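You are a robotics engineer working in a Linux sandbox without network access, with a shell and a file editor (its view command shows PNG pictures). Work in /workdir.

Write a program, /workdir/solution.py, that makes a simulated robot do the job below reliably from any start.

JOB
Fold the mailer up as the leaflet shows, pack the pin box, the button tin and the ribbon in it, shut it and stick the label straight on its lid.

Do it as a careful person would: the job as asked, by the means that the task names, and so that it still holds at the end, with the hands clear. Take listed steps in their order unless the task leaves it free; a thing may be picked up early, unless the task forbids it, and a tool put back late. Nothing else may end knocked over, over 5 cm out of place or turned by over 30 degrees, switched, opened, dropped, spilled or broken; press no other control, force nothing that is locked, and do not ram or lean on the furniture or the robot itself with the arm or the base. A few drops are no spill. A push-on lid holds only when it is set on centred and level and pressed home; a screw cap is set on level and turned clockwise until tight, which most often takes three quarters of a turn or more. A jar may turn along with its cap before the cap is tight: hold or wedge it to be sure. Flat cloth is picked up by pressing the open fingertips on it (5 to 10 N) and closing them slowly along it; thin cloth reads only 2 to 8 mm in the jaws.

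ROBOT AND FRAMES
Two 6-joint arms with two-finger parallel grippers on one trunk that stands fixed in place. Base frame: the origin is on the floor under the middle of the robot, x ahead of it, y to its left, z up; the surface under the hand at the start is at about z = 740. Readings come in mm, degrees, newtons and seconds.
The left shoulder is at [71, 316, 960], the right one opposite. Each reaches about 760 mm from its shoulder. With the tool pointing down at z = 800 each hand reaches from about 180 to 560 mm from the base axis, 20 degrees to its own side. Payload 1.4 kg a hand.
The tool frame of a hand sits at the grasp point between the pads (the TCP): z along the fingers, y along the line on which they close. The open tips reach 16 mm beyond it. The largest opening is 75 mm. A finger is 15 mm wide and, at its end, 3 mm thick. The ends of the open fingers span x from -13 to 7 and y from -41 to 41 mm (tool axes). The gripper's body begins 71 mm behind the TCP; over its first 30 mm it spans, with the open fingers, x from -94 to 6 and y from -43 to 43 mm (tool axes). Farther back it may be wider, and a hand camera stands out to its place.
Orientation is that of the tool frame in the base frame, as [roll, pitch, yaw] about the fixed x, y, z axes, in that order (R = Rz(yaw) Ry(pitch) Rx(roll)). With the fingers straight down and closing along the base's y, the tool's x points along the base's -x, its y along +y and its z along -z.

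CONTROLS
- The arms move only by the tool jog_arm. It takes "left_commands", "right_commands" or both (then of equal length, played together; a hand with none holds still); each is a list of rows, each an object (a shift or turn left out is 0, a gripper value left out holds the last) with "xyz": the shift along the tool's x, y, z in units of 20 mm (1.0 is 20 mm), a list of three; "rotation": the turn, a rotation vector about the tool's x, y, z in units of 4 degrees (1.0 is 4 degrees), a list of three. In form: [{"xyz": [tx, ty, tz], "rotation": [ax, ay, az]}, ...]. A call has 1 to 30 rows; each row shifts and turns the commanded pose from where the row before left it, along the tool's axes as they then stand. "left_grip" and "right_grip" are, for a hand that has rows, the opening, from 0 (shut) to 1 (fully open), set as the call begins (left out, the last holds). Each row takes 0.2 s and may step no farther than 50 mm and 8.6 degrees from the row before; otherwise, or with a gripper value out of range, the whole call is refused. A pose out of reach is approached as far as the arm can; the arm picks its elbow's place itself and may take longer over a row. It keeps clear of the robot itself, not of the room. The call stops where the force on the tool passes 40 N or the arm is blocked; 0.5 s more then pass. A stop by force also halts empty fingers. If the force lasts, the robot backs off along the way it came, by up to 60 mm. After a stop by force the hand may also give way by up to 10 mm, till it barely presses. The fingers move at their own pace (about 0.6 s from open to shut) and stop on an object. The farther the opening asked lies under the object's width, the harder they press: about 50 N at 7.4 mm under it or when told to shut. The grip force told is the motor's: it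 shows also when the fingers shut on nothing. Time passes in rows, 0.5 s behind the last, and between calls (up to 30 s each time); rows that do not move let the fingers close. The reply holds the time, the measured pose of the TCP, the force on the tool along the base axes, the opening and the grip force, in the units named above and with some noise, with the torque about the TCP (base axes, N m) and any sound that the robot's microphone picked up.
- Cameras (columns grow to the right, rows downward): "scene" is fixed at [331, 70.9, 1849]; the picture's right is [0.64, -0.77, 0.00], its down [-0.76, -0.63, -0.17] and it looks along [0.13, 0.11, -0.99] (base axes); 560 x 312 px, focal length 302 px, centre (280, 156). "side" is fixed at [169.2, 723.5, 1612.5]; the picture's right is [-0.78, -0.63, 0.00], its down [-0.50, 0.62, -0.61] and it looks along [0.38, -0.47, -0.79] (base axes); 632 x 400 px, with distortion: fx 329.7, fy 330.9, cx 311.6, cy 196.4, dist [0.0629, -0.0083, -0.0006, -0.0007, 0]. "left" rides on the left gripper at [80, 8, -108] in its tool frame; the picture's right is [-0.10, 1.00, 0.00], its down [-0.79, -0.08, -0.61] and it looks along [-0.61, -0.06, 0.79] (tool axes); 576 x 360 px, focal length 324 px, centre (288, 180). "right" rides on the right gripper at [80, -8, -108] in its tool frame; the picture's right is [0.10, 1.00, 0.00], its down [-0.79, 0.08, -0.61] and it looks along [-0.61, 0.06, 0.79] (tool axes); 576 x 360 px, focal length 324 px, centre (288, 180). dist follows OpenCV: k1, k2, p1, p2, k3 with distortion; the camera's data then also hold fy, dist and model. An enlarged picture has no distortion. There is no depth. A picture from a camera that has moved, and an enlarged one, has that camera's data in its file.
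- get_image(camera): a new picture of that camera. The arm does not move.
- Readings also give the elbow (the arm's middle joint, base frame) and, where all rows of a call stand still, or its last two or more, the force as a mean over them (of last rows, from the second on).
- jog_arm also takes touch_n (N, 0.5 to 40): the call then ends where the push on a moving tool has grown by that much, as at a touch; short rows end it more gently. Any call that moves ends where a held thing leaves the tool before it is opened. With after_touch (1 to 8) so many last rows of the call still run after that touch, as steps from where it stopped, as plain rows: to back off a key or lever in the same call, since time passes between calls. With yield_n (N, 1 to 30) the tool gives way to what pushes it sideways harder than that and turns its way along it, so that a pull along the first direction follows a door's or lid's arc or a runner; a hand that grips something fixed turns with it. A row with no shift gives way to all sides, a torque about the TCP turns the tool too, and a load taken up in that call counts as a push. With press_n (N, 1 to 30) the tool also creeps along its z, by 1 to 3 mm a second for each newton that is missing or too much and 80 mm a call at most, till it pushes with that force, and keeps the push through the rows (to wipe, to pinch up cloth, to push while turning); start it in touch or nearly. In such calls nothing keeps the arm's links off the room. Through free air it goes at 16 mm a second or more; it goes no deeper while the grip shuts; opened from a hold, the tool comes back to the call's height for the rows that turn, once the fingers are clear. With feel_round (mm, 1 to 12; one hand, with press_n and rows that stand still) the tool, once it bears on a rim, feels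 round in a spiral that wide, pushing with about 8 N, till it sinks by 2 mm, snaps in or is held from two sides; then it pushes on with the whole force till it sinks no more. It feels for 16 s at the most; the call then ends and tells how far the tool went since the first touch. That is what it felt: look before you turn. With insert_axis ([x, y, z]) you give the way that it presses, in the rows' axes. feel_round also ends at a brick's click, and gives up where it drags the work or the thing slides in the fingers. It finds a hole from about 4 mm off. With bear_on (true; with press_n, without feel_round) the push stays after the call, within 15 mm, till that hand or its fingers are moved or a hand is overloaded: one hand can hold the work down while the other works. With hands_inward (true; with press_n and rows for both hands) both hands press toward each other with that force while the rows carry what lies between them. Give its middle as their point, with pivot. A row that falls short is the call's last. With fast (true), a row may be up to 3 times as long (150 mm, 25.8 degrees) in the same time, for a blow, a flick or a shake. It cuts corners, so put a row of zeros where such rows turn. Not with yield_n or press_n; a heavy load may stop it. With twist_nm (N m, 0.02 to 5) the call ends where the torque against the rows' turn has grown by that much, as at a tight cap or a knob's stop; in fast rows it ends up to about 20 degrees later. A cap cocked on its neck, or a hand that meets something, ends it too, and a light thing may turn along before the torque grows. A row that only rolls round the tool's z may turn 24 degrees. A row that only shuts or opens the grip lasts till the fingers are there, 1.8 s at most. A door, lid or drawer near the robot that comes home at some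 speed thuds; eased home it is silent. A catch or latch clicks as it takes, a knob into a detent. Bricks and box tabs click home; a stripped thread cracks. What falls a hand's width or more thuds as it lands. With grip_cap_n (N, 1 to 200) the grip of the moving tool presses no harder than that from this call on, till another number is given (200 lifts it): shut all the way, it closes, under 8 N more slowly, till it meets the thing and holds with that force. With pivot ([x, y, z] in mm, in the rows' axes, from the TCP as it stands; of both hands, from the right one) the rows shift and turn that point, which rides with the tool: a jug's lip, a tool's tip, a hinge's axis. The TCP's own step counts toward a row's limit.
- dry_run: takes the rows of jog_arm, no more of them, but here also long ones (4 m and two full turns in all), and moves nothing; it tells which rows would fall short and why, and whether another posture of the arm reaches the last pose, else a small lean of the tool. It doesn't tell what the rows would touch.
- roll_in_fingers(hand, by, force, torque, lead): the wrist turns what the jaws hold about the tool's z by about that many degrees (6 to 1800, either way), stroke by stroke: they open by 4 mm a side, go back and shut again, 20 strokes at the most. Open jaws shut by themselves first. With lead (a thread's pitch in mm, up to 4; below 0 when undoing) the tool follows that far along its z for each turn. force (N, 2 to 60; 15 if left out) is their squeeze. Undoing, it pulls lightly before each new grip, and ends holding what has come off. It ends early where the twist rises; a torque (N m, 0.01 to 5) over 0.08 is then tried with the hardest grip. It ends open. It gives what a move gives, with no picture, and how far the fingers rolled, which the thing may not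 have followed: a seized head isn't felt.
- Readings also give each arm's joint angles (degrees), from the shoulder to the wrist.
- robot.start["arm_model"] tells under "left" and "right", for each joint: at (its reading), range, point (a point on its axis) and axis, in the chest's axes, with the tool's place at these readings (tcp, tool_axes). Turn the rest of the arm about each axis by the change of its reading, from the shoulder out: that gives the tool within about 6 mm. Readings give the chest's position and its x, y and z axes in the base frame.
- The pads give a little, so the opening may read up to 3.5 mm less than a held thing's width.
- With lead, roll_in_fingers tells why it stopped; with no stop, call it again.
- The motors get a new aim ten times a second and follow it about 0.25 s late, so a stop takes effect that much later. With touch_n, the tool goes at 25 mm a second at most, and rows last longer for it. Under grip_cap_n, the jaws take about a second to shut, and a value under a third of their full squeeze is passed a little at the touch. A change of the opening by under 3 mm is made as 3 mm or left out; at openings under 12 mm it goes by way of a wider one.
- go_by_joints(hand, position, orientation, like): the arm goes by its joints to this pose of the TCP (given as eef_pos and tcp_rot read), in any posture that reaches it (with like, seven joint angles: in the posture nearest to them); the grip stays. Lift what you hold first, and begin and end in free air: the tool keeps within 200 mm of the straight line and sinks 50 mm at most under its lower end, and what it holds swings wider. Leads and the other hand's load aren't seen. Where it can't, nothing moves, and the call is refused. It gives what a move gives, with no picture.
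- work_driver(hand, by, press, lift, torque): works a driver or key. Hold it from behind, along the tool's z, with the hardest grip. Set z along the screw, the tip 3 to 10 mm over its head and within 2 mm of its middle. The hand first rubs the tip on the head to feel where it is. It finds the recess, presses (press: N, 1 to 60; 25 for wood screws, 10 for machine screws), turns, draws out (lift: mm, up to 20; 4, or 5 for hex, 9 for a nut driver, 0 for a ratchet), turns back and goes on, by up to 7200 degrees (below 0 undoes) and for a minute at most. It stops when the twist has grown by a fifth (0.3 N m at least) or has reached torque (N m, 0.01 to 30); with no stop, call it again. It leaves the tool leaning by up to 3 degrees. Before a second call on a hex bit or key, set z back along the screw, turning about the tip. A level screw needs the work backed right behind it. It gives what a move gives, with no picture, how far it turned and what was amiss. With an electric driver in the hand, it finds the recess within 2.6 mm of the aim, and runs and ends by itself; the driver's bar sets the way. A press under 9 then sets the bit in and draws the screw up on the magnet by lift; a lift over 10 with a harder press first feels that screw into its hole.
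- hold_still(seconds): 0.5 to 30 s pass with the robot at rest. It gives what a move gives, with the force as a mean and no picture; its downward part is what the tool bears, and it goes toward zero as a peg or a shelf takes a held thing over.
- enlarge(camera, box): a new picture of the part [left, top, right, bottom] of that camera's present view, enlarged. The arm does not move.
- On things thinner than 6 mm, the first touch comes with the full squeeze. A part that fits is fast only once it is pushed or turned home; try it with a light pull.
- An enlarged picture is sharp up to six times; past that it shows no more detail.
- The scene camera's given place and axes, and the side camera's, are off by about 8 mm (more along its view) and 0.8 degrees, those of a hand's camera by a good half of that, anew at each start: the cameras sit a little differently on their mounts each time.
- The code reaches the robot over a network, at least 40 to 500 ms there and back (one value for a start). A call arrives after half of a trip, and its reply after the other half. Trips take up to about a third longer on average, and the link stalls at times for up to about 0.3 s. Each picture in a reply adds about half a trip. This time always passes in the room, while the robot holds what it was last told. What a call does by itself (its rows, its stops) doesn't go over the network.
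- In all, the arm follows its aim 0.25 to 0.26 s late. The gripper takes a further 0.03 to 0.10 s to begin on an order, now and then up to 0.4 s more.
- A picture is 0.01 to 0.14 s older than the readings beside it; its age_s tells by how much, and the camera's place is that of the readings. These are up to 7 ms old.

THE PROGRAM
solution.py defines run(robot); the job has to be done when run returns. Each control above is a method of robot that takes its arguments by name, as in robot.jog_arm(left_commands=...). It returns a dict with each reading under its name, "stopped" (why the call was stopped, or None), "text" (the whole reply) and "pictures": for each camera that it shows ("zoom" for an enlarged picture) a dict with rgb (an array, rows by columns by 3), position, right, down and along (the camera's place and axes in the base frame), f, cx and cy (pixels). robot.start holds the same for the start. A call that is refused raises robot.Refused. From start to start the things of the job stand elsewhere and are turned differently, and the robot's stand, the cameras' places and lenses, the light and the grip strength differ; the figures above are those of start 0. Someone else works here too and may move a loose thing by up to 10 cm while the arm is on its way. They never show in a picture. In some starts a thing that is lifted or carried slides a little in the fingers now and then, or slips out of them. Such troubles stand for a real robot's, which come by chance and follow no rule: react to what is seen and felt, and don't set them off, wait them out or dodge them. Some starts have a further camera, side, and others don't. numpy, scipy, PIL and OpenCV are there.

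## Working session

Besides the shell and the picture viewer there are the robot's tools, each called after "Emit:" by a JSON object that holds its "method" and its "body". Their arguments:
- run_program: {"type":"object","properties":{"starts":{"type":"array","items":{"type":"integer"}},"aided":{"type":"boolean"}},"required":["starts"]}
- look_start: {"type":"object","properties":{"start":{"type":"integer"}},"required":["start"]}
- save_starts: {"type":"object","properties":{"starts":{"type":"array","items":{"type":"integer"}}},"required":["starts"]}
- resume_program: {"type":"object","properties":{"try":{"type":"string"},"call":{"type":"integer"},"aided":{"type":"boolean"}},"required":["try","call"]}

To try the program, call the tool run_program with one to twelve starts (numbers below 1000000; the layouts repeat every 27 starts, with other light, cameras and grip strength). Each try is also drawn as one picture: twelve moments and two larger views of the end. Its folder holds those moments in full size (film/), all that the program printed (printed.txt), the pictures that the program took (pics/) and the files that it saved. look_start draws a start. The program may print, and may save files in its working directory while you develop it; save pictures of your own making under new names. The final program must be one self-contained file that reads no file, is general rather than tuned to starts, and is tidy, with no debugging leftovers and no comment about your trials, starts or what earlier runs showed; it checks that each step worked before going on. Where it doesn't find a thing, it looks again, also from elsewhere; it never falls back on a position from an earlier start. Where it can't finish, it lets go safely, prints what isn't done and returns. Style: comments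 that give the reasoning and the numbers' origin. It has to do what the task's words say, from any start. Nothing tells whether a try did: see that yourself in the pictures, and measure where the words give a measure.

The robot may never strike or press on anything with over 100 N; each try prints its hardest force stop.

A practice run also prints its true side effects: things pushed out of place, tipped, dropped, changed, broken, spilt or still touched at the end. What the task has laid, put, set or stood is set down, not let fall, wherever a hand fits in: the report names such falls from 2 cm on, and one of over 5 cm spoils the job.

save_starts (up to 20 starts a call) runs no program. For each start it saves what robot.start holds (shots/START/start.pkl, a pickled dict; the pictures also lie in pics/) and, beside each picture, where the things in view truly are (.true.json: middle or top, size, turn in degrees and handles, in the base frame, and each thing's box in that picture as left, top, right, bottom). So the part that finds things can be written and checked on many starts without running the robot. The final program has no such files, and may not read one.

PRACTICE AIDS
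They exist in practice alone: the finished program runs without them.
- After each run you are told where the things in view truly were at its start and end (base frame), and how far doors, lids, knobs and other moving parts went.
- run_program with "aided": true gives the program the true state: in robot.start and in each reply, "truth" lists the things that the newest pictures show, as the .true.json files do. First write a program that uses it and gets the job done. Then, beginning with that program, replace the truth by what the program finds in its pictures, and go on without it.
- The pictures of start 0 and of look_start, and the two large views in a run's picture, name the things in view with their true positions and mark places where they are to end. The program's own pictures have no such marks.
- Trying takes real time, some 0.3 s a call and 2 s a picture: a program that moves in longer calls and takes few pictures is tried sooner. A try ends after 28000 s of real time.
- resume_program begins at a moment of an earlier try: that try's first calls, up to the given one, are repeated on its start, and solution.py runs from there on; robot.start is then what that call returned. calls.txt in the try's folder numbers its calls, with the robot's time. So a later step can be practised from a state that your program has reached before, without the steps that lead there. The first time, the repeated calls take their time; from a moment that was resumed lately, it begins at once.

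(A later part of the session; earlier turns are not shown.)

```bash
cd /workdir && cat src/dev.py; sleep 420; cat /tmp/dry_all.txt
```

```text
import pickle, os, sys
DIGITS = 0; WANT = ['F', 'B']
np.set_printoptions(suppress=True, precision=1, linewidth=200)
class Counting:
    def __init__(self, robot): self.r, self.n, self.start, self.Refused = robot, 0, robot.start, robot.Refused
    def __getattr__(self, k):
        f = getattr(self.r, k)
        def g(**kw):
            self.n += 1
            self.last = f(**kw)
            for t in self.last.get('truth', []): TRUTH[t['name']] = t
            if k in ('jog_arm', 'hold_still', 'go_by_joints'):
                for l in self.last['text'].splitlines():
                    if not (l.startswith(('time', 'chest', 'stops so')) or 'joints allow' in l or any(l.split(':')[0].endswith(e) for e in ('eef_pos', 'tcp_rot', 'force', 'moment', 'width', 'angles', 'elbow'))): print(f'   ({self.n})', l[:250])
            return self.last
        return g
def save(body, tag, **kw):
    r = body.robot; body.wait(); body.robot = None
    pickle.dump(dict(body=body.__dict__ and {k: v for k, v in body.__dict__.items() if k not in ('left', 'right', 'arms')}, left=body.left.__dict__ | {'chain': body.left.chain.__dict__}, right=body.right.__dict__ | {'chain': body.right.chain.__dict__}, n=r.n, start=r.start, **kw), open(f'{tag}.pkl', 'wb'))
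    body.robot = r
    print('SAVED', tag, 'call', r.n)
def load(robot, path):
    d = pickle.load(open(path, 'rb'))
    r = Counting(robot); r.n = d['n']; r.start = d['start']
    body = Body(r); body.__dict__.update(d['body']); body.robot = r
    for a in body.arms:
        ch = a.chain; ch.__dict__.update(d[a.name]['chain']); a.__dict__.update(d[a.name]); a.chain = ch
    return body, d
SHORT = {'floor': 'tip', 'front wall': 'F', 'back wall': 'B', 'lid': 'LID', 'tuck flap': 'T', 'right front ear': 'rfe', 'left front ear': 'lfe', 'right back ear': 'rbe', 'left back ear': 'lbe', 'right outer wall': 'RO', 'left outer wall': 'LO', 'right wall top': 'RT', 'left wall top': 'LT', 'right inner wall': 'RI', 'left inner wall': 'LI', 'right lid wing': 'rw', 'left lid wing': 'lw'}
def true_M(seen):
    a = seen['mailer']; ang = {k: seen['mailer ' + k]['now'] for k in PANELS if 'mailer ' + k in seen}
    def known(k): return k == 'floor' or (k in ang and known(PANELS[k].parent))
    ks = [k for k in ang if known(PANELS[k].parent)]; m = Mailer(np.eye(4), ang)
    def res(x):
        M = on_table(*x); out = [x - vec(*a['centre'][:2], a['yaw'])]
        for k in ks:
            F = M @ m.frames[PANELS[k].parent]; e = apply(inv(F), seen['mailer ' + k]['pivot']) - PANELS[k].hinge
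            out.append([e @ PANELS[k].out] + ([e @ PANELS[k].axis] if 'ear' not in k and 'wing' not in k else []))
        return np.concatenate(out)
    return on_table(*least_squares(res, vec(*a['centre'][:2], a['yaw']), loss='soft_l1').x)
def whence(e):
    import traceback
    return '@' + '>'.join(f.name for f in traceback.extract_tb(e.__traceback__)[2:]) + ' ' + ([f.line for f in traceback.extract_tb(e.__traceback__)][-2:][0] or '')[:70]
def why(s, **kw):
    for k, v in kw.items(): s.why[k] = min(v, s.why.get(k, 99))
def note(what, *strokes):
    for s in strokes: print('  *', what, s.arm.name, s.side, str(getattr(s, 'info', {k: np.round(v).astype(int).tolist() for k, v in s.how.items()})).replace('\n', '').replace('.', '').replace('  ', '').replace("'", ''), ' '.join(f'{k}:{v:.0f}' for k, v in s.why.items() if v < 10))
import time; T0 = time.time(); TRUTH = {}; CORR = np.eye(4); PEEK = True; STOP = None; RESUME = None; SURVEY = None
def announce(step): print(f'== {step.what} #{step.made} call {step.bench.body.robot.n} real {time.time() - T0:.0f} cpu {time.process_time():.0f}')
def angles_text(seen): return ' '.join(f"{v}={seen['mailer ' + k]['now']:.0f}" for k, v in SHORT.items() if 'mailer ' + k in seen and abs(seen['mailer ' + k]['now']) >= 1.5)
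def peek(bench, tag, stroke=None, finger=0, at=(0, 30, 50), size=150):
    body, M = bench.body, bench.mailer.M; r = body.robot; s = ''
    if stroke: tag += f' tip {bench.fingertip(stroke, finger)} w {stroke.arm.width} f {M[:3, :3].T @ stroke.arm.felt * vec(stroke.side, 1, 1)}'
    if PEEK:
        cam = 'side' if 'side' in r.start['pictures'] else 'scene'
        pic = Picture(r.start['pictures'][cam]); p = apply(M, at)
        c = pic.pixels(p); s = size * pic.f / np.linalg.norm(p - pic.T[:3, 3]); k = pic.size[0] / pic.size[1]
        rep = r.enlarge(camera=cam, box=[int(v) for v in np.clip([c[0] - s * k, c[1] - s, c[0] + s * k, c[1] + s], 0, np.tile(pic.size, 2))])
        seen = {t['name']: t for t in rep.get('truth', [])}; s = angles_text(seen)
        if 'mailer' in seen:
            m = seen['mailer']; e = inv(M) @ CORR @ true_M(seen); s += f" | M {e[0, 3]:.1f} {e[1, 3]:.1f} {heading(e[:, 0]):.1f}" + (f" tilt {m['tilt']}" if m['tilt'] else '')
    print(f'  [{r.n}] {tag}: {s}', '@', M[:2, 3].round(), body.heard[-40:])
def lpeek(bench, stroke, tag): peek(bench, tag, stroke, size=80)
def true_things(th, C=np.eye(4)):
    at = lambda n, z=0: C @ shifted(on_table(*th[n]['centre'][:2], th[n]['yaw']), z * Z)
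    out = {n: Thing(at(n, 8), ITEMS[n], 3) for n in ITEMS}
    a, b = (vec(*th[n]['centre']) for n in ('button tin', 'ribbon'))
    out['board'] = Thing(C @ on_table(*(a + b)[:2] / 2, heading(b - a) + 90), (100, 230, 8), 4)
    out['feeder'] = Thing(at('label') @ pose(47 * Y), SIZES['feeder']); out['label'] = Thing(at('label', 75), SIZES['label'])
    return out
def things_of(i, C=np.eye(4)):
    import json, glob
    return true_things({t['name']: t for t in json.load(open(glob.glob(f'/workdir/shots/{i}/pics/*scene.true.json')[0]))['things']}, C)
def true_mailer(guess):
    return Mailer(CORR @ true_M(TRUTH), {**guess.angles, 'floor': TRUTH['mailer']['tilt'] or 0, **{k: TRUTH['mailer ' + k]['now'] for k in SHORT if 'mailer ' + k in TRUTH}})
def compare(m, t):
    e = inv(t.M) @ m.M
    return f"err {e[0, 3]:.1f} {e[1, 3]:.1f} {heading(e[:, 0]):.1f} | " + ' '.join(f'{v}={m.angles[k]:.0f}' + (f'({t.angles[k]:.0f})' if abs(m.angles[k] - t.angles[k]) > 2.5 else '') for k, v in SHORT.items() if max(abs(m.angles[k]), abs(t.angles[k])) > 3)
def slim(p): return {k: v for k, v in p.__dict__.items() if k not in ('edges', 'evidence', 'logs')}
def surveyed(bench, guesses, loose, pics, share):
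    t = true_mailer(bench.mailer) if 'mailer' in TRUTH else bench.mailer; n = bench.body.robot.n
    pickle.dump(dict(guess=(guesses[0].M, guesses[0].angles), others=[g.angles for g in guesses[1:]], true=(t.M, t.angles), found=(bench.mailer.M, bench.mailer.angles), loose=loose, pics=[slim(p) for p in pics]), open(f'v{n:04d}.pkl', 'wb'))
    text = compare(bench.mailer, t)
    print(f'  <{n}> {share:.2f} at {bench.mailer.M[:2, 3].round()} {heading(bench.mailer.M[:, 0]):.0f}', text if len(pics) > 2 else text.split('|')[0])
    for k in [k for k in TRUTH if k.startswith('mailer ')]: del TRUTH[k]
def inspected(bench, name, camera, outline, x, score):
    T, t, e = outline.placed(x), TRUTH.get('parts board' if name == 'board' else name), ''
    if t: e = f"err {(T[:3, 3] - apply(CORR, t['centre']))[:2]} {wrap(heading(T[:, 0]) - t['yaw'] - heading(CORR[:, 0]), 180) * (not outline.round):.1f}"
    pickle.dump(dict(name=name, F=outline.F, x=x, pic=slim(outline.pic), true=t and apply(CORR, t['centre'])), open(f'i{bench.body.robot.n:04d}.pkl', 'wb'))
    print(f'  ({bench.body.robot.n}) {name} {camera} {score:.2f} at {T[:3, 3].round()} by {x}', e)
def calibrated(bench, pic, m):
    global CORR
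    if 'mailer' in TRUTH: CORR = bench.mailer.M @ inv(true_M(TRUTH))
    print('scene', round(RIM.agreement(bench.mailer, [bench.body.overhead], [pic], 2) / len(pic.edges[0]), 2), (inv(pic.T) @ bench.body.overhead)[:3, 3], 'corr', apply(CORR, bench.mailer.M[:3, 3]) - bench.mailer.M[:3, 3], round(heading(CORR[:, 0]), 2))
def checkpoint(bench, steps):
    k = len(leaflet(bench)[:STOP]) - len(steps); f = lambda d: {n: (t.T, t.size, t.berth) for n, t in d.items()}
    save(bench.body, f'k{k:02d}', k=k, M=bench.mailer.M, angles=bench.mailer.angles, things=f(bench.things), packed=f(bench.packed), table=bench.table, span=(bench.wall,), corr=CORR)
def begin_dev(bench, robot):
    global CORR, get_ready
    if not RESUME: return bench, 0
    body, d = load(robot.r, '/workdir/runs/' + RESUME); bench = Bench(body); bench.ground = TABLE
    bench.mailer, bench.table, CORR = Mailer(d['M'], d['angles']), d['table'], d['corr']
    bench.things, bench.packed = ({n: Thing(*v) for n, v in d[k].items()} for k in ('things', 'packed'))
    bench.wall = d['span'][0]
    if SURVEY:
        bench.mailer = Mailer(*pickle.load(open(f"/workdir/runs/{RESUME.split('/')[0]}/v{SURVEY:04d}.pkl", 'rb'))['found'])
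        body.robot.n = SURVEY; body.wait(); body.anchor(*body.arms)
        for a in body.arms: a.resync()
    get_ready = lambda bench: None
    return bench, d['k']
def to_log():
    import builtins
    global print
    def print(*a):
        with open('log.txt', 'a') as f: builtins.print(*a, file=f)
        if str(a[0]).startswith(('Done', 'Stopped')): builtins.print(str(a[0]).split('\n')[0])
12: 110s calls 528 sim 1194s moves 9 tries 25 troubles 0 staged 0 
24: 291s calls 572 sim 1281s moves 13 tries 31 troubles 6 staged 0 
18: 209s calls 529 sim 1227s moves 8 tries 25 troubles 0 staged 0 
```

Emit:
{"method": "run_program", "body": {"starts": [309,348,423,542,544,546,548,549,550,551,553,554], "aided": true}}

```text
start 309: the program ran to its end; ended at 2093 s after 1227 calls; force stops 0; side effects: none; picture: runs/098_start309/film.png
truly, at the start (base frame, mm): mailer middle [306.0, -122.0, 741.0], turned -88.0 degrees; pin box middle [607.0, 114.0, 756.0], turned -78.0 degrees; mailer inside top [310.0, -122.0, 743.0], turned -88.0 degrees; button tin middle [529.0, 106.0, 756.0], turned -96.0 degrees; ribbon middle [684.0, 121.0, 756.0], turned -64.0 degrees; label middle [393.0, -500.0, 815.0], turned -84.0 degrees; mailer right outer wall middle [312.0, -246.0, 741.0], turned to -0.0 degrees (shut 90.0, open 0.0); mailer right back ear middle [389.0, -229.0, 741.0], turned to 0.0 degrees (shut 90.0, open 0.0); mailer right wall top middle [313.0, -279.0, 741.0], turned to -0.0 degrees (shut 90.0, open 0.0); mailer back wall middle [386.0, -118.0, 741.0], turned to -0.0 degrees (shut 90.0, open 0.0); mailer right front ear middle [233.0, -236.0, 741.0], turned to -0.0 degrees (shut 90.0, open 0.0); mailer right inner wall middle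 [314.0, -312.0, 741.0], turned to -0.0 degrees (shut 90.0, open 0.0); mailer right lid wing middle [468.0, -219.0, 741.0], turned to 0.0 degrees (shut 90.0, open 0.0); mailer front wall middle [227.0, -125.0, 741.0], turned to 0.0 degrees (shut 90.0, open 0.0); mailer lid middle [464.0, -115.0, 741.0], turned to -0.0 degrees (shut 90.0, open 0.0); mailer left back ear middle [379.0, -7.0, 741.0], turned to 0.0 degrees (shut 90.0, open 0.0)
truly, at the end (base frame, mm): mailer middle [445.0, -121.0, 741.0], turned -89.0 degrees; pin box middle [440.0, -170.0, 751.0], turned -3.0 degrees; mailer inside top [449.0, -121.0, 743.0], turned -89.0 degrees; button tin middle [459.0, -115.0, 751.0], turned 7.0 degrees; ribbon middle [435.0, -75.0, 751.0], turned -32.0 degrees; label middle [442.0, -123.0, 802.0], turned -89.0 degrees; label feeder middle [436.0, -496.0, 777.0], turned -84.0 degrees; mailer right wall top middle [448.0, -211.0, 803.0], turned to 79.2 degrees (shut 90.0, open 0.0); mailer right front ear middle [420.0, -212.0, 771.0], turned to 89.4 degrees (shut 90.0, open 0.0); mailer right outer wall middle [448.0, -215.0, 772.0], turned to 89.6 degrees (shut 90.0, open 0.0); mailer right inner wall middle [448.0, -208.0, 774.0], turned to 100.0 degrees (shut 90.0, open 0.0); mailer right lid wing middle [449.0, -202.0, 778.0], turned to 93.7 degrees (shut 90.0, open 0.0); mailer right back ear middle [475.0, -211.0, 770.0], turned to 89.4 degrees (shut 90.0, open 0.0); mailer lid middle [446.0, -121.0, 800.0], turned to 91.5 degrees (shut 90.0, open 0.0); mailer front wall middle [396.0, -122.0, 772.0], turned to 89.2 degrees (shut 90.0, open 0.0); mailer tuck flap middle [399.0, -122.0, 771.0], turned to 88.1 degrees (shut 90.0, open 0.0)
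truly, parts that move: mailer right outer wall turns from 90 (shut) to 0 (open) degrees: -0 at the start, -0.1 to 90.4 on the way, 89.6 at the end; mailer right back ear turns from 90 (shut) to 0 (open) degrees: 0 at the start, -45.8 to 144.6 on the way, 89.4 at the end; mailer right wall top turns from 90 (shut) to 0 (open) degrees: -0 at the start, -0 to 79.5 on the way, 79.2 at the end; mailer back wall turns from 90 (shut) to 0 (open) degrees: -0 at the start, -0 to 150.3 on the way, 91.3 at the end; mailer right front ear turns from 90 (shut) to 0 (open) degrees: -0 at the start, -0 to 148.8 on the way, 89.4 at the end; mailer right inner wall turns from 90 (shut) to 0 (open) degrees: -0 at the start, -0 to 137 on the way, 100 at the end; mailer right lid wing turns from 90 (shut) to 0 (open) degrees: 0 at the start, 0 to 157.5 on the way, 93.7 at the end; mailer front wall turns from 90 (shut) to 0 (open) degrees: 0 at the start, 0 to 137.3 on the way, 89.2 at the end
Done: the mailer is folded, packed, shut and labelled.

start 348: the program ran to its end; ended at 3057 s after 1633 calls; force stops 0; side effects: none; picture: runs/098_start348/film.png
truly, at the start (base frame, mm): mailer middle [293.0, 13.0, 741.0], turned -67.0 degrees; pin box middle [345.0, 350.0, 756.0], turned -89.0 degrees; mailer inside top [297.0, 14.0, 743.0], turned -67.0 degrees; button tin middle [267.0, 356.0, 756.0], turned -107.0 degrees; ribbon middle [422.0, 343.0, 756.0], turned -75.0 degrees; label middle [438.0, -186.0, 815.0], turned -95.0 degrees; parts board middle [345.0, 350.0, 744.0], turned -95.0 degrees; mailer front wall middle [221.0, -18.0, 741.0], turned to 0.0 degrees (shut 90.0, open 0.0); mailer right front ear middle [265.0, -120.0, 741.0],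 turned to -0.0 degrees (shut 90.0, open 0.0); mailer right outer wall middle [342.0, -102.0, 741.0], turned to -0.0 degrees (shut 90.0, open 0.0); mailer left inner wall middle [219.0, 188.0, 741.0], turned to -0.0 degrees (shut 90.0, open 0.0); mailer left lid wing middle [398.0, 170.0, 741.0], turned to 0.0 degrees (shut 90.0, open 0.0); mailer back wall middle [367.0, 44.0, 741.0], turned to -0.0 degrees (shut 90.0, open 0.0); mailer left back ear middle [322.0, 146.0, 741.0], turned to 0.0 degrees (shut 90.0, open 0.0); mailer right wall top middle [355.0, -133.0, 741.0], turned to -0.0 degrees (shut 90.0, open 0.0); mailer left wall top middle [232.0, 158.0, 741.0], turned to -0.0 degrees (shut 90.0, open 0.0)
truly, at the end (base frame, mm): mailer middle [415.0, 156.0, 741.0], turned -81.0 degrees; pin box middle [423.0, 104.0, 751.0], turned -173.0 degrees; mailer inside top [419.0, 157.0, 743.0], turned -81.0 degrees; button tin middle [428.0, 146.0, 751.0], turned -97.0 degrees; ribbon middle [397.0, 202.0, 751.0], turned 30.0 degrees; label middle [413.0, 154.0, 802.0], turned -81.0 degrees; parts board middle [345.0, 350.0, 744.0], turned -95.0 degrees; mailer left wall top middle [400.0, 246.0, 803.0], turned to 80.0 degrees (shut 90.0, open 0.0); mailer left outer wall middle [400.0, 249.0, 772.0], turned to 89.6 degrees (shut 90.0, open 0.0); mailer left front ear middle [373.0, 241.0, 771.0], turned to 89.4 degrees (shut 90.0, open 0.0); mailer left inner wall middle [401.0, 242.0, 774.0], turned to 99.2 degrees (shut 90.0, open 0.0); mailer left lid wing middle [403.0, 236.0, 778.0], turned to 93.4 degrees (shut 90.0, open 0.0); label feeder middle [481.0, -189.0, 777.0], turned -95.0 degrees; mailer left back ear middle [427.0, 250.0, 770.0], turned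 to 89.4 degrees (shut 90.0, open 0.0); mailer lid middle [415.0, 157.0, 800.0], turned to 91.5 degrees (shut 90.0, open 0.0); mailer front wall middle [366.0, 149.0, 772.0], turned to 89.2 degrees (shut 90.0, open 0.0)
truly, parts that move: mailer front wall turns from 90 (shut) to 0 (open) degrees: 0 at the start, 0 to 123.9 on the way, 89.2 at the end; mailer right front ear turns from 90 (shut) to 0 (open) degrees: -0 at the start, -0.5 to 140 on the way, 89.4 at the end; mailer right outer wall turns from 90 (shut) to 0 (open) degrees: -0 at the start, -0.1 to 90.5 on the way, 89.6 at the end; mailer left inner wall turns from 90 (shut) to 0 (open) degrees: -0 at the start, -0 to 134.7 on the way, 99.2 at the end; mailer left lid wing turns from 90 (shut) to 0 (open) degrees: 0 at the start, 0 to 157.6 on the way, 93.4 at the end; mailer back wall turns from 90 (shut) to 0 (open) degrees: -0 at the start, -0 to 147.9 on the way, 91.3 at the end; mailer left back ear turns from 90 (shut) to 0 (open) degrees: 0 at the start, -45.2 to 139.5 on the way, 89.4 at the end; mailer right wall top turns from 90 (shut) to 0 (open) degrees: -0 at the start, -1.1 to 86.4 on the way, 86.4 at the end
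Done: the mailer is folded, packed, shut and labelled.

start 423: the program ran to its end; ended at 2298 s after 1301 calls; force stops 1, the hardest at 40 N; side effects: none; picture: runs/098_start423/film.png
truly, at the start (base frame, mm): mailer middle [432.0, -18.0, 741.0], turned -117.0 degrees; pin box middle [456.0, 371.0, 756.0], turned -31.0 degrees; mailer inside top [435.0, -20.0, 743.0], turned -117.0 degrees; button tin middle [409.0, 308.0, 756.0], turned -49.0 degrees; ribbon middle [503.0, 433.0, 756.0], turned -17.0 degrees; label middle [479.0, -276.0, 815.0], turned -94.0 degrees; mailer left front ear middle [412.0, 116.0, 741.0], turned to -0.0 degrees (shut 90.0, open 0.0); mailer right inner wall middle [346.0, -189.0, 741.0], turned to -0.0 degrees (shut 90.0, open 0.0); label feeder middle [522.0, -279.0, 777.0], turned -94.0 degrees; parts board middle [456.0, 371.0, 744.0], turned -37.0 degrees; mailer left wall top middle [503.0, 123.0, 741.0], turned to -0.0 degrees (shut 90.0, open 0.0); mailer left inner wall middle [517.0, 153.0, 741.0], turned to -0.0 degrees (shut 90.0, open 0.0); mailer front wall middle [361.0, 17.0, 741.0], turned to 0.0 degrees (shut 90.0, open 0.0); mailer left outer wall middle [487.0, 93.0, 741.0], turned to -0.0 degrees (shut 90.0, open 0.0); mailer right wall top middle [361.0, -159.0, 741.0], turned to -0.0 degrees (shut 90.0, open 0.0); mailer right outer wall middle [376.0, -129.0, 741.0], turned to -0.0 degrees (shut 90.0, open 0.0)
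truly, at the end (base frame, mm): mailer middle [404.0, -32.0, 741.0], turned -102.0 degrees; pin box middle [387.0, -80.0, 751.0], turned -16.0 degrees; mailer inside top [408.0, -33.0, 743.0], turned -102.0 degrees; button tin middle [419.0, -38.0, 751.0], turned 13.0 degrees; ribbon middle [400.0, 12.0, 751.0], turned 48.0 degrees; label middle [403.0, -34.0, 802.0], turned -102.0 degrees; mailer right wall top middle [386.0, -120.0, 803.0], turned to 80.1 degrees (shut 90.0, open 0.0); label feeder middle [522.0, -279.0, 777.0], turned -94.0 degrees; parts board middle [456.0, 370.0, 744.0], turned -37.0 degrees; mailer right outer wall middle [385.0, -124.0, 772.0], turned to 89.6 degrees (shut 90.0, open 0.0); mailer right front ear middle [358.0, -114.0, 771.0], turned to 89.4 degrees (shut 90.0, open 0.0); mailer right inner wall middle [386.0, -117.0, 774.0], turned to 99.1 degrees (shut 90.0, open 0.0); mailer right lid wing middle [389.0, -111.0, 778.0], turned to 95.2 degrees (shut 90.0, open 0.0); mailer right back ear middle [412.0, -126.0, 770.0], turned to 89.4 degrees (shut 90.0, open 0.0); mailer lid middle [404.0, -32.0, 800.0], turned to 91.5 degrees (shut 90.0, open 0.0); mailer left wall top middle [423.0, 56.0, 802.0], turned to 93.5 degrees (shut 90.0, open 0.0)
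truly, parts that move: mailer left front ear turns from 90 (shut) to 0 (open) degrees: -0 at the start, -8.6 to 147.7 on the way, 89.4 at the end; mailer right inner wall turns from 90 (shut) to 0 (open) degrees: -0 at the start, -0.5 to 126.5 on the way, 99.1 at the end; mailer left wall top turns from 90 (shut) to 0 (open) degrees: -0 at the start, -0 to 94.9 on the way, 93.5 at the end; mailer left inner wall turns from 90 (shut) to 0 (open) degrees: -0 at the start, -0 to 135.4 on the way, 85.8 at the end; mailer front wall turns from 90 (shut) to 0 (open) degrees: 0 at the start, 0 to 122.3 on the way, 89.2 at the end; mailer left outer wall turns from 90 (shut) to 0 (open) degrees: -0 at the start, -0.1 to 90.5 on the way, 89.6 at the end; mailer right wall top turns from 90 (shut) to 0 (open) degrees: -0 at the start, -0.7 to 82.4 on the way, 80.1 at the end; mailer right outer wall turns from 90 (shut) to 0 (open) degrees: -0 at the start, -0.1 to 90.5 on the way, 89.6 at the end
Done: the mailer is folded, packed, shut and labelled.

start 542: the program ran to its end; ended at 1868 s after 1104 calls; force stops 0; side effects: none; picture: runs/098_start542/film.png
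truly, at the start (base frame, mm): mailer middle [342.0, -5.0, 741.0], turned -86.0 degrees; pin box middle [394.0, 351.0, 756.0], turned 142.0 degrees; mailer inside top [346.0, -5.0, 743.0], turned -86.0 degrees; button tin middle [448.0, 407.0, 756.0], turned 124.0 degrees; ribbon middle [339.0, 294.0, 756.0], turned 156.0 degrees; label middle [576.0, -270.0, 815.0], turned -113.0 degrees; mailer front wall middle [263.0, -11.0, 741.0], turned to 0.0 degrees (shut 90.0, open 0.0); mailer left inner wall middle [328.0, 185.0, 741.0], turned to -0.0 degrees (shut 90.0, open 0.0); mailer left wall top middle [330.0, 153.0, 741.0], turned to -0.0 degrees (shut 90.0, open 0.0); mailer right front ear middle [273.0, -122.0, 741.0], turned to -0.0 degrees (shut 90.0, open 0.0); mailer left outer wall middle [333.0, 119.0, 741.0], turned to -0.0 degrees (shut 90.0, open 0.0); mailer right outer wall middle [351.0, -129.0, 741.0], turned to -0.0 degrees (shut 90.0, open 0.0); mailer left front ear middle [256.0, 100.0, 741.0], turned to -0.0 degrees (shut 90.0, open 0.0); parts board middle [394.0, 351.0, 744.0], turned 136.0 degrees; mailer back wall middle [422.0, 1.0, 741.0], turned to -0.0 degrees (shut 90.0, open 0.0); mailer right wall top middle [354.0, -162.0, 741.0], turned to -0.0 degrees (shut 90.0, open 0.0)
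truly, at the end (base frame, mm): mailer middle [406.0, 14.0, 741.0], turned -97.0 degrees; pin box middle [393.0, -36.0, 751.0], turned 170.0 degrees; mailer inside top [409.0, 13.0, 743.0], turned -97.0 degrees; button tin middle [423.0, 9.0, 751.0], turned -169.0 degrees; ribbon middle [401.0, 59.0, 751.0], turned -122.0 degrees; label middle [405.0, 11.0, 802.0], turned -97.0 degrees; parts board middle [394.0, 351.0, 744.0], turned 136.0 degrees; mailer right wall top middle [395.0, -76.0, 803.0], turned to 81.8 degrees (shut 90.0, open 0.0); mailer left wall top middle [416.0, 103.0, 802.0], turned to 90.6 degrees (shut 90.0, open 0.0); mailer left front ear middle [389.0, 107.0, 771.0], turned to 89.4 degrees (shut 90.0, open 0.0); mailer right outer wall middle [394.0, -79.0, 772.0], turned to 89.6 degrees (shut 90.0, open 0.0); mailer right front ear middle [367.0, -72.0, 771.0], turned to 89.4 degrees (shut 90.0, open 0.0); mailer left outer wall middle [417.0, 107.0, 772.0], turned to 89.5 degrees (shut 90.0, open 0.0); mailer right inner wall middle [395.0, -72.0, 774.0], turned to 97.5 degrees (shut 90.0, open 0.0); mailer right lid wing middle [397.0, -66.0, 778.0], turned to 93.5 degrees (shut 90.0, open 0.0); mailer left inner wall middle [416.0, 100.0, 773.0], turned to 88.7 degrees (shut 90.0, open 0.0)
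truly, parts that move: mailer front wall turns from 90 (shut) to 0 (open) degrees: 0 at the start, 0 to 128.9 on the way, 89.2 at the end; mailer left inner wall turns from 90 (shut) to 0 (open) degrees: -0 at the start, -0 to 135.4 on the way, 88.7 at the end; mailer left wall top turns from 90 (shut) to 0 (open) degrees: -0 at the start, -0.2 to 91.8 on the way, 90.6 at the end; mailer right front ear turns from 90 (shut) to 0 (open) degrees: -0 at the start, -13.7 to 147.8 on the way, 89.4 at the end; mailer left outer wall turns from 90 (shut) to 0 (open) degrees: -0 at the start, -0.1 to 90.5 on the way, 89.5 at the end; mailer right outer wall turns from 90 (shut) to 0 (open) degrees: -0 at the start, -0.1 to 90.4 on the way, 89.6 at the end; mailer left front ear turns from 90 (shut) to 0 (open) degrees: -0 at the start, -0 to 144.5 on the way, 89.4 at the end; mailer back wall turns from 90 (shut) to 0 (open) degrees: -0 at the start, -0 to 151.5 on the way, 91.3 at the end
Done: the mailer is folded, packed, shut and labelled.

start 544: the program ran to its end; ended at 2171 s after 1241 calls; force stops 0; side effects: none; picture: runs/098_start544/film.png
truly, at the start (base frame, mm): mailer middle [299.0, 51.0, 741.0], turned -123.0 degrees; pin box middle [469.0, 397.0, 756.0], turned -167.0 degrees; mailer inside top [303.0, 49.0, 743.0], turned -123.0 degrees; button tin middle [459.0, 474.0, 756.0], turned 175.0 degrees; ribbon middle [479.0, 320.0, 756.0], turned -153.0 degrees; label middle [416.0, -267.0, 815.0], turned -106.0 degrees; mailer right outer wall middle [231.0, -52.0, 741.0], turned to -0.0 degrees (shut 90.0, open 0.0); mailer right back ear middle [303.0, -85.0, 741.0], turned to 0.0 degrees (shut 90.0, open 0.0); mailer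 right wall top middle [213.0, -81.0, 741.0], turned to -0.0 degrees (shut 90.0, open 0.0); mailer right front ear middle [173.0, 1.0, 741.0], turned to -0.0 degrees (shut 90.0, open 0.0); mailer back wall middle [366.0, 7.0, 741.0], turned to -0.0 degrees (shut 90.0, open 0.0); mailer right inner wall middle [194.0, -108.0, 741.0], turned to -0.0 degrees (shut 90.0, open 0.0); mailer front wall middle [233.0, 95.0, 741.0], turned to 0.0 degrees (shut 90.0, open 0.0); mailer right lid wing middle [373.0, -122.0, 741.0], turned to 0.0 degrees (shut 90.0, open 0.0); mailer lid middle [431.0, -35.0, 741.0], turned to -0.0 degrees (shut 90.0, open 0.0); mailer left back ear middle [426.0, 101.0, 741.0], turned to 0.0 degrees (shut 90.0, open 0.0)
truly, at the end (base frame, mm): mailer middle [424.0, 113.0, 741.0], turned -80.0 degrees; pin box middle [427.0, 63.0, 751.0], turned -175.0 degrees; mailer inside top [428.0, 114.0, 743.0], turned -80.0 degrees; button tin middle [442.0, 119.0, 751.0], turned -116.0 degrees; ribbon middle [406.0, 156.0, 751.0], turned -154.0 degrees; label middle [425.0, 112.0, 802.0], turned -80.0 degrees; label feeder middle [457.0, -278.0, 777.0], turned -106.0 degrees; parts board middle [469.0, 397.0, 744.0], turned -173.0 degrees; mailer left wall top middle [408.0, 202.0, 803.0], turned to 79.2 degrees (shut 90.0, open 0.0); mailer left outer wall middle [408.0, 206.0, 772.0], turned to 89.6 degrees (shut 90.0, open 0.0); mailer left front ear middle [380.0, 197.0, 771.0], turned to 89.4 degrees (shut 90.0, open 0.0); mailer left inner wall middle [409.0, 199.0, 774.0], turned to 100.0 degrees (shut 90.0, open 0.0); mailer left lid wing middle [411.0, 193.0, 778.0], turned to 94.2 degrees (shut 90.0, open 0.0); mailer left back ear middle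 [435.0, 207.0, 770.0], turned to 89.4 degrees (shut 90.0, open 0.0); mailer lid middle [424.0, 113.0, 800.0], turned to 91.5 degrees (shut 90.0, open 0.0); mailer front wall middle [375.0, 105.0, 772.0], turned to 89.2 degrees (shut 90.0, open 0.0)
truly, parts that move: mailer right outer wall turns from 90 (shut) to 0 (open) degrees: -0 at the start, -0.1 to 90.5 on the way, 89.5 at the end; mailer right back ear turns from 90 (shut) to 0 (open) degrees: 0 at the start, -47.4 to 144.6 on the way, 89.4 at the end; mailer right wall top turns from 90 (shut) to 0 (open) degrees: -0 at the start, -0 to 92.2 on the way, 91.1 at the end; mailer right front ear turns from 90 (shut) to 0 (open) degrees: -0 at the start, -0 to 149.5 on the way, 89.4 at the end; mailer back wall turns from 90 (shut) to 0 (open) degrees: -0 at the start, -0 to 151.5 on the way, 91.3 at the end; mailer right inner wall turns from 90 (shut) to 0 (open) degrees: -0 at the start, -0 to 136.7 on the way, 88.3 at the end; mailer front wall turns from 90 (shut) to 0 (open) degrees: 0 at the start, 0 to 123.3 on the way, 89.2 at the end; mailer right lid wing turns from 90 (shut) to 0 (open) degrees: 0 at the start, -11.3 to 156.5 on the way, 93 at the end
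Done: the mailer is folded, packed, shut and labelled.

start 546: the program ran to its end; ended at 2191 s after 1258 calls; force stops 0; side effects: none; picture: runs/098_start546/film.png
truly, at the start (base frame, mm): mailer middle [434.0, -84.0, 741.0], turned -106.0 degrees; pin box middle [555.0, 250.0, 756.0], turned 10.0 degrees; mailer inside top [438.0, -85.0, 743.0], turned -106.0 degrees; button tin middle [561.0, 172.0, 756.0], turned -8.0 degrees; ribbon middle [549.0, 328.0, 756.0], turned 24.0 degrees; label middle [505.0, -343.0, 815.0], turned -116.0 degrees; mailer right front ear middle [328.0, -169.0, 741.0], turned to -0.0 degrees (shut 90.0, open 0.0); mailer front wall middle [358.0, -62.0, 741.0], turned to 0.0 degrees (shut 90.0, open 0.0); mailer right outer wall middle [399.0, -203.0, 741.0], turned to -0.0 degrees (shut 90.0, open 0.0); mailer right wall top middle [390.0, -235.0, 741.0], turned to -0.0 degrees (shut 90.0, open 0.0); mailer right inner wall middle [380.0, -267.0, 741.0], turned to -0.0 degrees (shut 90.0, open 0.0); mailer left front ear middle [391.0, 45.0, 741.0], turned to -0.0 degrees (shut 90.0, open 0.0); mailer right back ear middle [478.0, -213.0, 741.0], turned to 0.0 degrees (shut 90.0, open 0.0); mailer back wall middle [511.0, -107.0, 741.0], turned to -0.0 degrees (shut 90.0, open 0.0); mailer left outer wall middle [469.0, 35.0, 741.0], turned to -0.0 degrees (shut 90.0, open 0.0); mailer left wall top middle [479.0, 67.0, 741.0], turned to -0.0 degrees (shut 90.0, open 0.0)
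truly, at the end (base frame, mm): mailer middle [419.0, 54.0, 741.0], turned -99.0 degrees; pin box middle [408.0, 6.0, 751.0], turned -14.0 degrees; mailer inside top [423.0, 53.0, 743.0], turned -99.0 degrees; button tin middle [439.0, 54.0, 751.0], turned 67.0 degrees; ribbon middle [418.0, 101.0, 751.0], turned 109.0 degrees; label middle [418.0, 55.0, 802.0], turned -99.0 degrees; label feeder middle [543.0, -362.0, 777.0], turned -117.0 degrees; mailer left wall top middle [434.0, 143.0, 803.0], turned to 88.0 degrees (shut 90.0, open 0.0); mailer left front ear middle [406.0, 147.0, 771.0], turned to 89.4 degrees (shut 90.0, open 0.0); mailer left outer wall middle [434.0, 146.0, 772.0], turned to 89.5 degrees (shut 90.0, open 0.0); mailer left inner wall middle [433.0, 139.0, 773.0], turned to 91.3 degrees (shut 90.0, open 0.0); mailer left lid wing middle [434.0, 135.0, 778.0], turned to 90.6 degrees (shut 90.0, open 0.0); mailer left back ear middle [460.0, 139.0, 770.0], turned to 89.4 degrees (shut 90.0, open 0.0); parts board middle [555.0, 250.0, 744.0], turned 4.0 degrees; mailer right wall top middle [405.0, -35.0, 803.0], turned to 79.1 degrees (shut 90.0, open 0.0); mailer right outer wall middle [404.0, -38.0, 772.0], turned to 89.6 degrees (shut 90.0, open 0.0)
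truly, parts that move: mailer right front ear turns from 90 (shut) to 0 (open) degrees: -0 at the start, -55.3 to 147.1 on the way, 89.4 at the end; mailer front wall turns from 90 (shut) to 0 (open) degrees: 0 at the start, 0 to 136.7 on the way, 89.2 at the end; mailer right outer wall turns from 90 (shut) to 0 (open) degrees: -0 at the start, -0.1 to 90.5 on the way, 89.6 at the end; mailer right wall top turns from 90 (shut) to 0 (open) degrees: -0 at the start, -0.1 to 83.2 on the way, 79.1 at the end; mailer right inner wall turns from 90 (shut) to 0 (open) degrees: -0 at the start, -0 to 112.8 on the way, 100.1 at the end; mailer left front ear turns from 90 (shut) to 0 (open) degrees: -0 at the start, -0 to 145.6 on the way, 89.4 at the end; mailer right back ear turns from 90 (shut) to 0 (open) degrees: 0 at the start, -17.1 to 148.2 on the way, 89.4 at the end; mailer back wall turns from 90 (shut) to 0 (open) degrees: -0 at the start, -0 to 149.6 on the way, 91.3 at the end
Done: the mailer is folded, packed, shut and labelled.

start 548: the program ran to its end; ended at 2630 s after 1250 calls; force stops 0; side effects: none; picture: runs/098_start548/film.png
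truly, at the start (base frame, mm): mailer middle [356.0, 19.0, 741.0], turned -120.0 degrees; pin box middle [529.0, 301.0, 756.0], turned 80.0 degrees; mailer inside top [359.0, 17.0, 743.0], turned -120.0 degrees; button tin middle [604.0, 280.0, 756.0], turned 62.0 degrees; ribbon middle [454.0, 323.0, 756.0], turned 94.0 degrees; label middle [413.0, -328.0, 815.0], turned -117.0 degrees; mailer right front ear middle [232.0, -37.0, 741.0], turned to -0.0 degrees (shut 90.0, open 0.0); mailer right outer wall middle [293.0, -88.0, 741.0], turned to -0.0 degrees (shut 90.0, open 0.0); mailer right wall top middle [276.0, -117.0, 741.0], turned to 0.0 degrees (shut 90.0, open 0.0); mailer right inner wall middle [260.0, -145.0, 741.0], turned to 0.0 degrees (shut 90.0, open 0.0); mailer left front ear middle [345.0, 155.0, 741.0], turned to -0.0 degrees (shut 90.0, open 0.0); mailer front wall middle [287.0, 59.0, 741.0], turned to -0.0 degrees (shut 90.0, open 0.0); mailer right back ear middle [367.0, -116.0, 741.0], turned to 0.0 degrees (shut 90.0, open 0.0); mailer back wall middle [425.0, -21.0, 741.0], turned to 0.0 degrees (shut 90.0, open 0.0); mailer left inner wall middle [452.0, 184.0, 741.0], turned to -0.0 degrees (shut 90.0, open 0.0); mailer left wall top middle [435.0, 156.0, 741.0], turned to -0.0 degrees (shut 90.0, open 0.0)
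truly, at the end (base frame, mm): mailer middle [449.0, 127.0, 741.0], turned -85.0 degrees; pin box middle [447.0, 80.0, 751.0], turned 179.0 degrees; mailer inside top [453.0, 127.0, 743.0], turned -85.0 degrees; button tin middle [464.0, 131.0, 751.0], turned 140.0 degrees; ribbon middle [433.0, 172.0, 751.0], turned 180.0 degrees; label middle [450.0, 126.0, 802.0], turned -86.0 degrees; label feeder middle [451.0, -348.0, 777.0], turned -117.0 degrees; mailer left wall top middle [442.0, 217.0, 803.0], turned to 78.7 degrees (shut 90.0, open 0.0); mailer left front ear middle [414.0, 215.0, 771.0], turned to 89.4 degrees (shut 90.0, open 0.0); mailer left outer wall middle [441.0, 220.0, 772.0], turned to 89.7 degrees (shut 90.0, open 0.0); mailer left inner wall middle [442.0, 213.0, 774.0], turned to 100.5 degrees (shut 90.0, open 0.0); mailer left lid wing middle [444.0, 206.0, 778.0], turned to 98.1 degrees (shut 90.0, open 0.0); mailer left back ear middle [469.0, 219.0, 770.0], turned to 89.4 degrees (shut 90.0, open 0.0); parts board middle [530.0, 301.0, 744.0], turned 74.0 degrees; mailer lid middle [450.0, 127.0, 800.0], turned to 91.5 degrees (shut 90.0, open 0.0); mailer front wall middle [400.0, 123.0, 772.0], turned to 89.2 degrees (shut 90.0, open 0.0)
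truly, parts that move: mailer right front ear turns from 90 (shut) to 0 (open) degrees: -0 at the start, -10.2 to 154.4 on the way, 89.4 at the end; mailer right outer wall turns from 90 (shut) to 0 (open) degrees: -0 at the start, -0.1 to 90.5 on the way, 89.6 at the end; mailer right wall top turns from 90 (shut) to 0 (open) degrees: 0 at the start, 0 to 94.5 on the way, 92.9 at the end; mailer right inner wall turns from 90 (shut) to 0 (open) degrees: 0 at the start, 0 to 137.8 on the way, 86.4 at the end; mailer left front ear turns from 90 (shut) to 0 (open) degrees: -0 at the start, -0 to 145.1 on the way, 89.4 at the end; mailer front wall turns from 90 (shut) to 0 (open) degrees: -0 at the start, -0 to 127.7 on the way, 89.2 at the end; mailer right back ear turns from 90 (shut) to 0 (open) degrees: 0 at the start, -48.3 to 142.4 on the way, 89.4 at the end; mailer back wall turns from 90 (shut) to 0 (open) degrees: 0 at the start, 0 to 152 on the way, 91.3 at the end
Done: the mailer is folded, packed, shut and labelled.

start 549: the program ran to its end; ended at 2150 s after 1293 calls; force stops 0; side effects: none; picture: runs/098_start549/film.png
truly, at the start (base frame, mm): mailer middle [290.0, 108.0, 741.0], turned -122.0 degrees; pin box middle [339.0, 439.0, 756.0], turned -70.0 degrees; mailer inside top [293.0, 106.0, 743.0], turned -122.0 degrees; button tin middle [263.0, 421.0, 756.0], turned -88.0 degrees; ribbon middle [414.0, 458.0, 756.0], turned -56.0 degrees; label middle [457.0, -216.0, 815.0], turned -89.0 degrees; mailer right back ear middle [297.0, -28.0, 741.0], turned to 0.0 degrees (shut 90.0, open 0.0); mailer right outer wall middle [224.0, 3.0, 741.0], turned to -0.0 degrees (shut 90.0, open 0.0); mailer right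 wall top middle [206.0, -26.0, 741.0], turned to -0.0 degrees (shut 90.0, open 0.0); mailer right inner wall middle [188.0, -54.0, 741.0], turned to -0.0 degrees (shut 90.0, open 0.0); mailer back wall middle [357.0, 66.0, 741.0], turned to -0.0 degrees (shut 90.0, open 0.0); parts board middle [339.0, 439.0, 744.0], turned -76.0 degrees; mailer right lid wing middle [367.0, -64.0, 741.0], turned to 0.0 degrees (shut 90.0, open 0.0); mailer right front ear middle [165.0, 55.0, 741.0], turned to -0.0 degrees (shut 90.0, open 0.0); mailer lid middle [423.0, 24.0, 741.0], turned to -0.0 degrees (shut 90.0, open 0.0); mailer front wall middle [223.0, 150.0, 741.0], turned to 0.0 degrees (shut 90.0, open 0.0)
truly, at the end (base frame, mm): mailer middle [413.0, 158.0, 741.0], turned -73.0 degrees; pin box middle [429.0, 108.0, 751.0], turned 10.0 degrees; mailer inside top [416.0, 159.0, 743.0], turned -73.0 degrees; button tin middle [428.0, 163.0, 751.0], turned -155.0 degrees; ribbon middle [388.0, 197.0, 751.0], turned 19.0 degrees; label middle [413.0, 156.0, 802.0], turned -73.0 degrees; parts board middle [339.0, 440.0, 744.0], turned -76.0 degrees; mailer left wall top middle [386.0, 244.0, 803.0], turned to 81.0 degrees (shut 90.0, open 0.0); label feeder middle [500.0, -215.0, 777.0], turned -89.0 degrees; mailer left outer wall middle [385.0, 247.0, 772.0], turned to 89.6 degrees (shut 90.0, open 0.0); mailer left inner wall middle [387.0, 241.0, 774.0], turned to 98.3 degrees (shut 90.0, open 0.0); mailer left lid wing middle [390.0, 235.0, 778.0], turned to 94.9 degrees (shut 90.0, open 0.0); mailer left front ear middle [359.0, 236.0, 771.0], turned to 89.4 degrees (shut 90.0, open 0.0); mailer left back ear middle [412.0, 252.0, 770.0], turned to 89.4 degrees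 (shut 90.0, open 0.0); mailer lid middle [413.0, 158.0, 800.0], turned to 91.5 degrees (shut 90.0, open 0.0); mailer back wall middle [459.0, 172.0, 772.0], turned to 91.3 degrees (shut 90.0, open 0.0)
truly, parts that move: mailer right back ear turns from 90 (shut) to 0 (open) degrees: 0 at the start, -23.1 to 146.6 on the way, 89.4 at the end; mailer right outer wall turns from 90 (shut) to 0 (open) degrees: -0 at the start, -0.1 to 90.5 on the way, 89.5 at the end; mailer right wall top turns from 90 (shut) to 0 (open) degrees: -0 at the start, -0.7 to 90.4 on the way, 89.2 at the end; mailer right inner wall turns from 90 (shut) to 0 (open) degrees: -0 at the start, -0 to 131.4 on the way, 90.1 at the end; mailer back wall turns from 90 (shut) to 0 (open) degrees: -0 at the start, -0 to 151.4 on the way, 91.3 at the end; mailer right lid wing turns from 90 (shut) to 0 (open) degrees: 0 at the start, -5.3 to 158 on the way, 93.8 at the end; mailer right front ear turns from 90 (shut) to 0 (open) degrees: -0 at the start, -0 to 142.7 on the way, 89.4 at the end; mailer lid turns from 90 (shut) to 0 (open) degrees: -0 at the start, -21.8 to 91.5 on the way, 91.5 at the end
Done: the mailer is folded, packed, shut and labelled.

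start 550: the program ran to its end; ended at 2569 s after 1247 calls; force stops 0; side effects: none; picture: runs/098_start550/film.png
truly, at the start (base frame, mm): mailer middle [348.0, -54.0, 741.0], turned -107.0 degrees; pin box middle [601.0, 220.0, 756.0], turned -94.0 degrees; mailer inside top [352.0, -55.0, 743.0], turned -107.0 degrees; button tin middle [524.0, 233.0, 756.0], turned -112.0 degrees; ribbon middle [678.0, 207.0, 756.0], turned -80.0 degrees; label middle [434.0, -371.0, 815.0], turned -114.0 degrees; mailer right outer wall middle [312.0, -172.0, 741.0], turned to -0.0 degrees (shut 90.0, open 0.0); mailer right front ear middle [241.0, -137.0, 741.0], turned to -0.0 degrees (shut 90.0, open 0.0); mailer right wall top middle [302.0, -205.0, 741.0], turned to -0.0 degrees (shut 90.0, open 0.0); mailer right inner wall middle [293.0, -236.0, 741.0], turned to -0.0 degrees (shut 90.0, open 0.0); mailer right back ear middle [390.0, -183.0, 741.0], turned to 0.0 degrees (shut 90.0, open 0.0); mailer front wall middle [273.0, -30.0, 741.0], turned to 0.0 degrees (shut 90.0, open 0.0); mailer back wall middle [424.0, -77.0, 741.0], turned to -0.0 degrees (shut 90.0, open 0.0); mailer right lid wing middle [468.0, -199.0, 741.0], turned to 0.0 degrees (shut 90.0, open 0.0); mailer lid middle [499.0, -100.0, 741.0], turned to -0.0 degrees (shut 90.0, open 0.0); mailer left front ear middle [306.0, 76.0, 741.0], turned to -0.0 degrees (shut 90.0, open 0.0)
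truly, at the end (base frame, mm): mailer middle [444.0, 25.0, 741.0], turned -83.0 degrees; pin box middle [452.0, -23.0, 751.0], turned -175.0 degrees; mailer inside top [448.0, 25.0, 743.0], turned -83.0 degrees; button tin middle [460.0, 26.0, 751.0], turned -25.0 degrees; ribbon middle [432.0, 72.0, 751.0], turned -40.0 degrees; label middle [444.0, 25.0, 802.0], turned -84.0 degrees; label feeder middle [473.0, -389.0, 777.0], turned -114.0 degrees; mailer left wall top middle [432.0, 114.0, 803.0], turned to 76.0 degrees (shut 90.0, open 0.0); mailer left front ear middle [404.0, 110.0, 771.0], turned to 89.4 degrees (shut 90.0, open 0.0); mailer left outer wall middle [432.0, 117.0, 772.0], turned to 89.7 degrees (shut 90.0, open 0.0); mailer left inner wall middle [432.0, 110.0, 774.0], turned to 103.1 degrees (shut 90.0, open 0.0); mailer left lid wing middle [435.0, 104.0, 778.0], turned to 95.2 degrees (shut 90.0, open 0.0); mailer left back ear middle [459.0, 118.0, 770.0], turned to 89.4 degrees (shut 90.0, open 0.0); mailer right wall top middle [455.0, -65.0, 803.0], turned to 89.6 degrees (shut 90.0, open 0.0); mailer right front ear middle [427.0, -68.0, 771.0], turned to 89.4 degrees (shut 90.0, open 0.0); mailer right outer wall middle [456.0, -68.0, 772.0], turned to 89.5 degrees (shut 90.0, open 0.0)
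truly, parts that move: mailer right outer wall turns from 90 (shut) to 0 (open) degrees: -0 at the start, -0.1 to 90.5 on the way, 89.5 at the end; mailer right front ear turns from 90 (shut) to 0 (open) degrees: -0 at the start, -0 to 149.4 on the way, 89.4 at the end; mailer right wall top turns from 90 (shut) to 0 (open) degrees: -0 at the start, -0 to 90.7 on the way, 89.6 at the end; mailer right inner wall turns from 90 (shut) to 0 (open) degrees: -0 at the start, -0 to 136.4 on the way, 89.7 at the end; mailer right back ear turns from 90 (shut) to 0 (open) degrees: 0 at the start, -26.4 to 144.7 on the way, 89.4 at the end; mailer front wall turns from 90 (shut) to 0 (open) degrees: 0 at the start, -0.1 to 121.7 on the way, 89.2 at the end; mailer back wall turns from 90 (shut) to 0 (open) degrees: -0 at the start, -0.1 to 151.9 on the way, 91.3 at the end; mailer right lid wing turns from 90 (shut) to 0 (open) degrees: 0 at the start, 0 to 157.2 on the way, 93.9 at the end
Done: the mailer is folded, packed, shut and labelled.

start 551: the program ran to its end; ended at 2087 s after 1062 calls; force stops 0; side effects: none; picture: runs/098_start551/film.png
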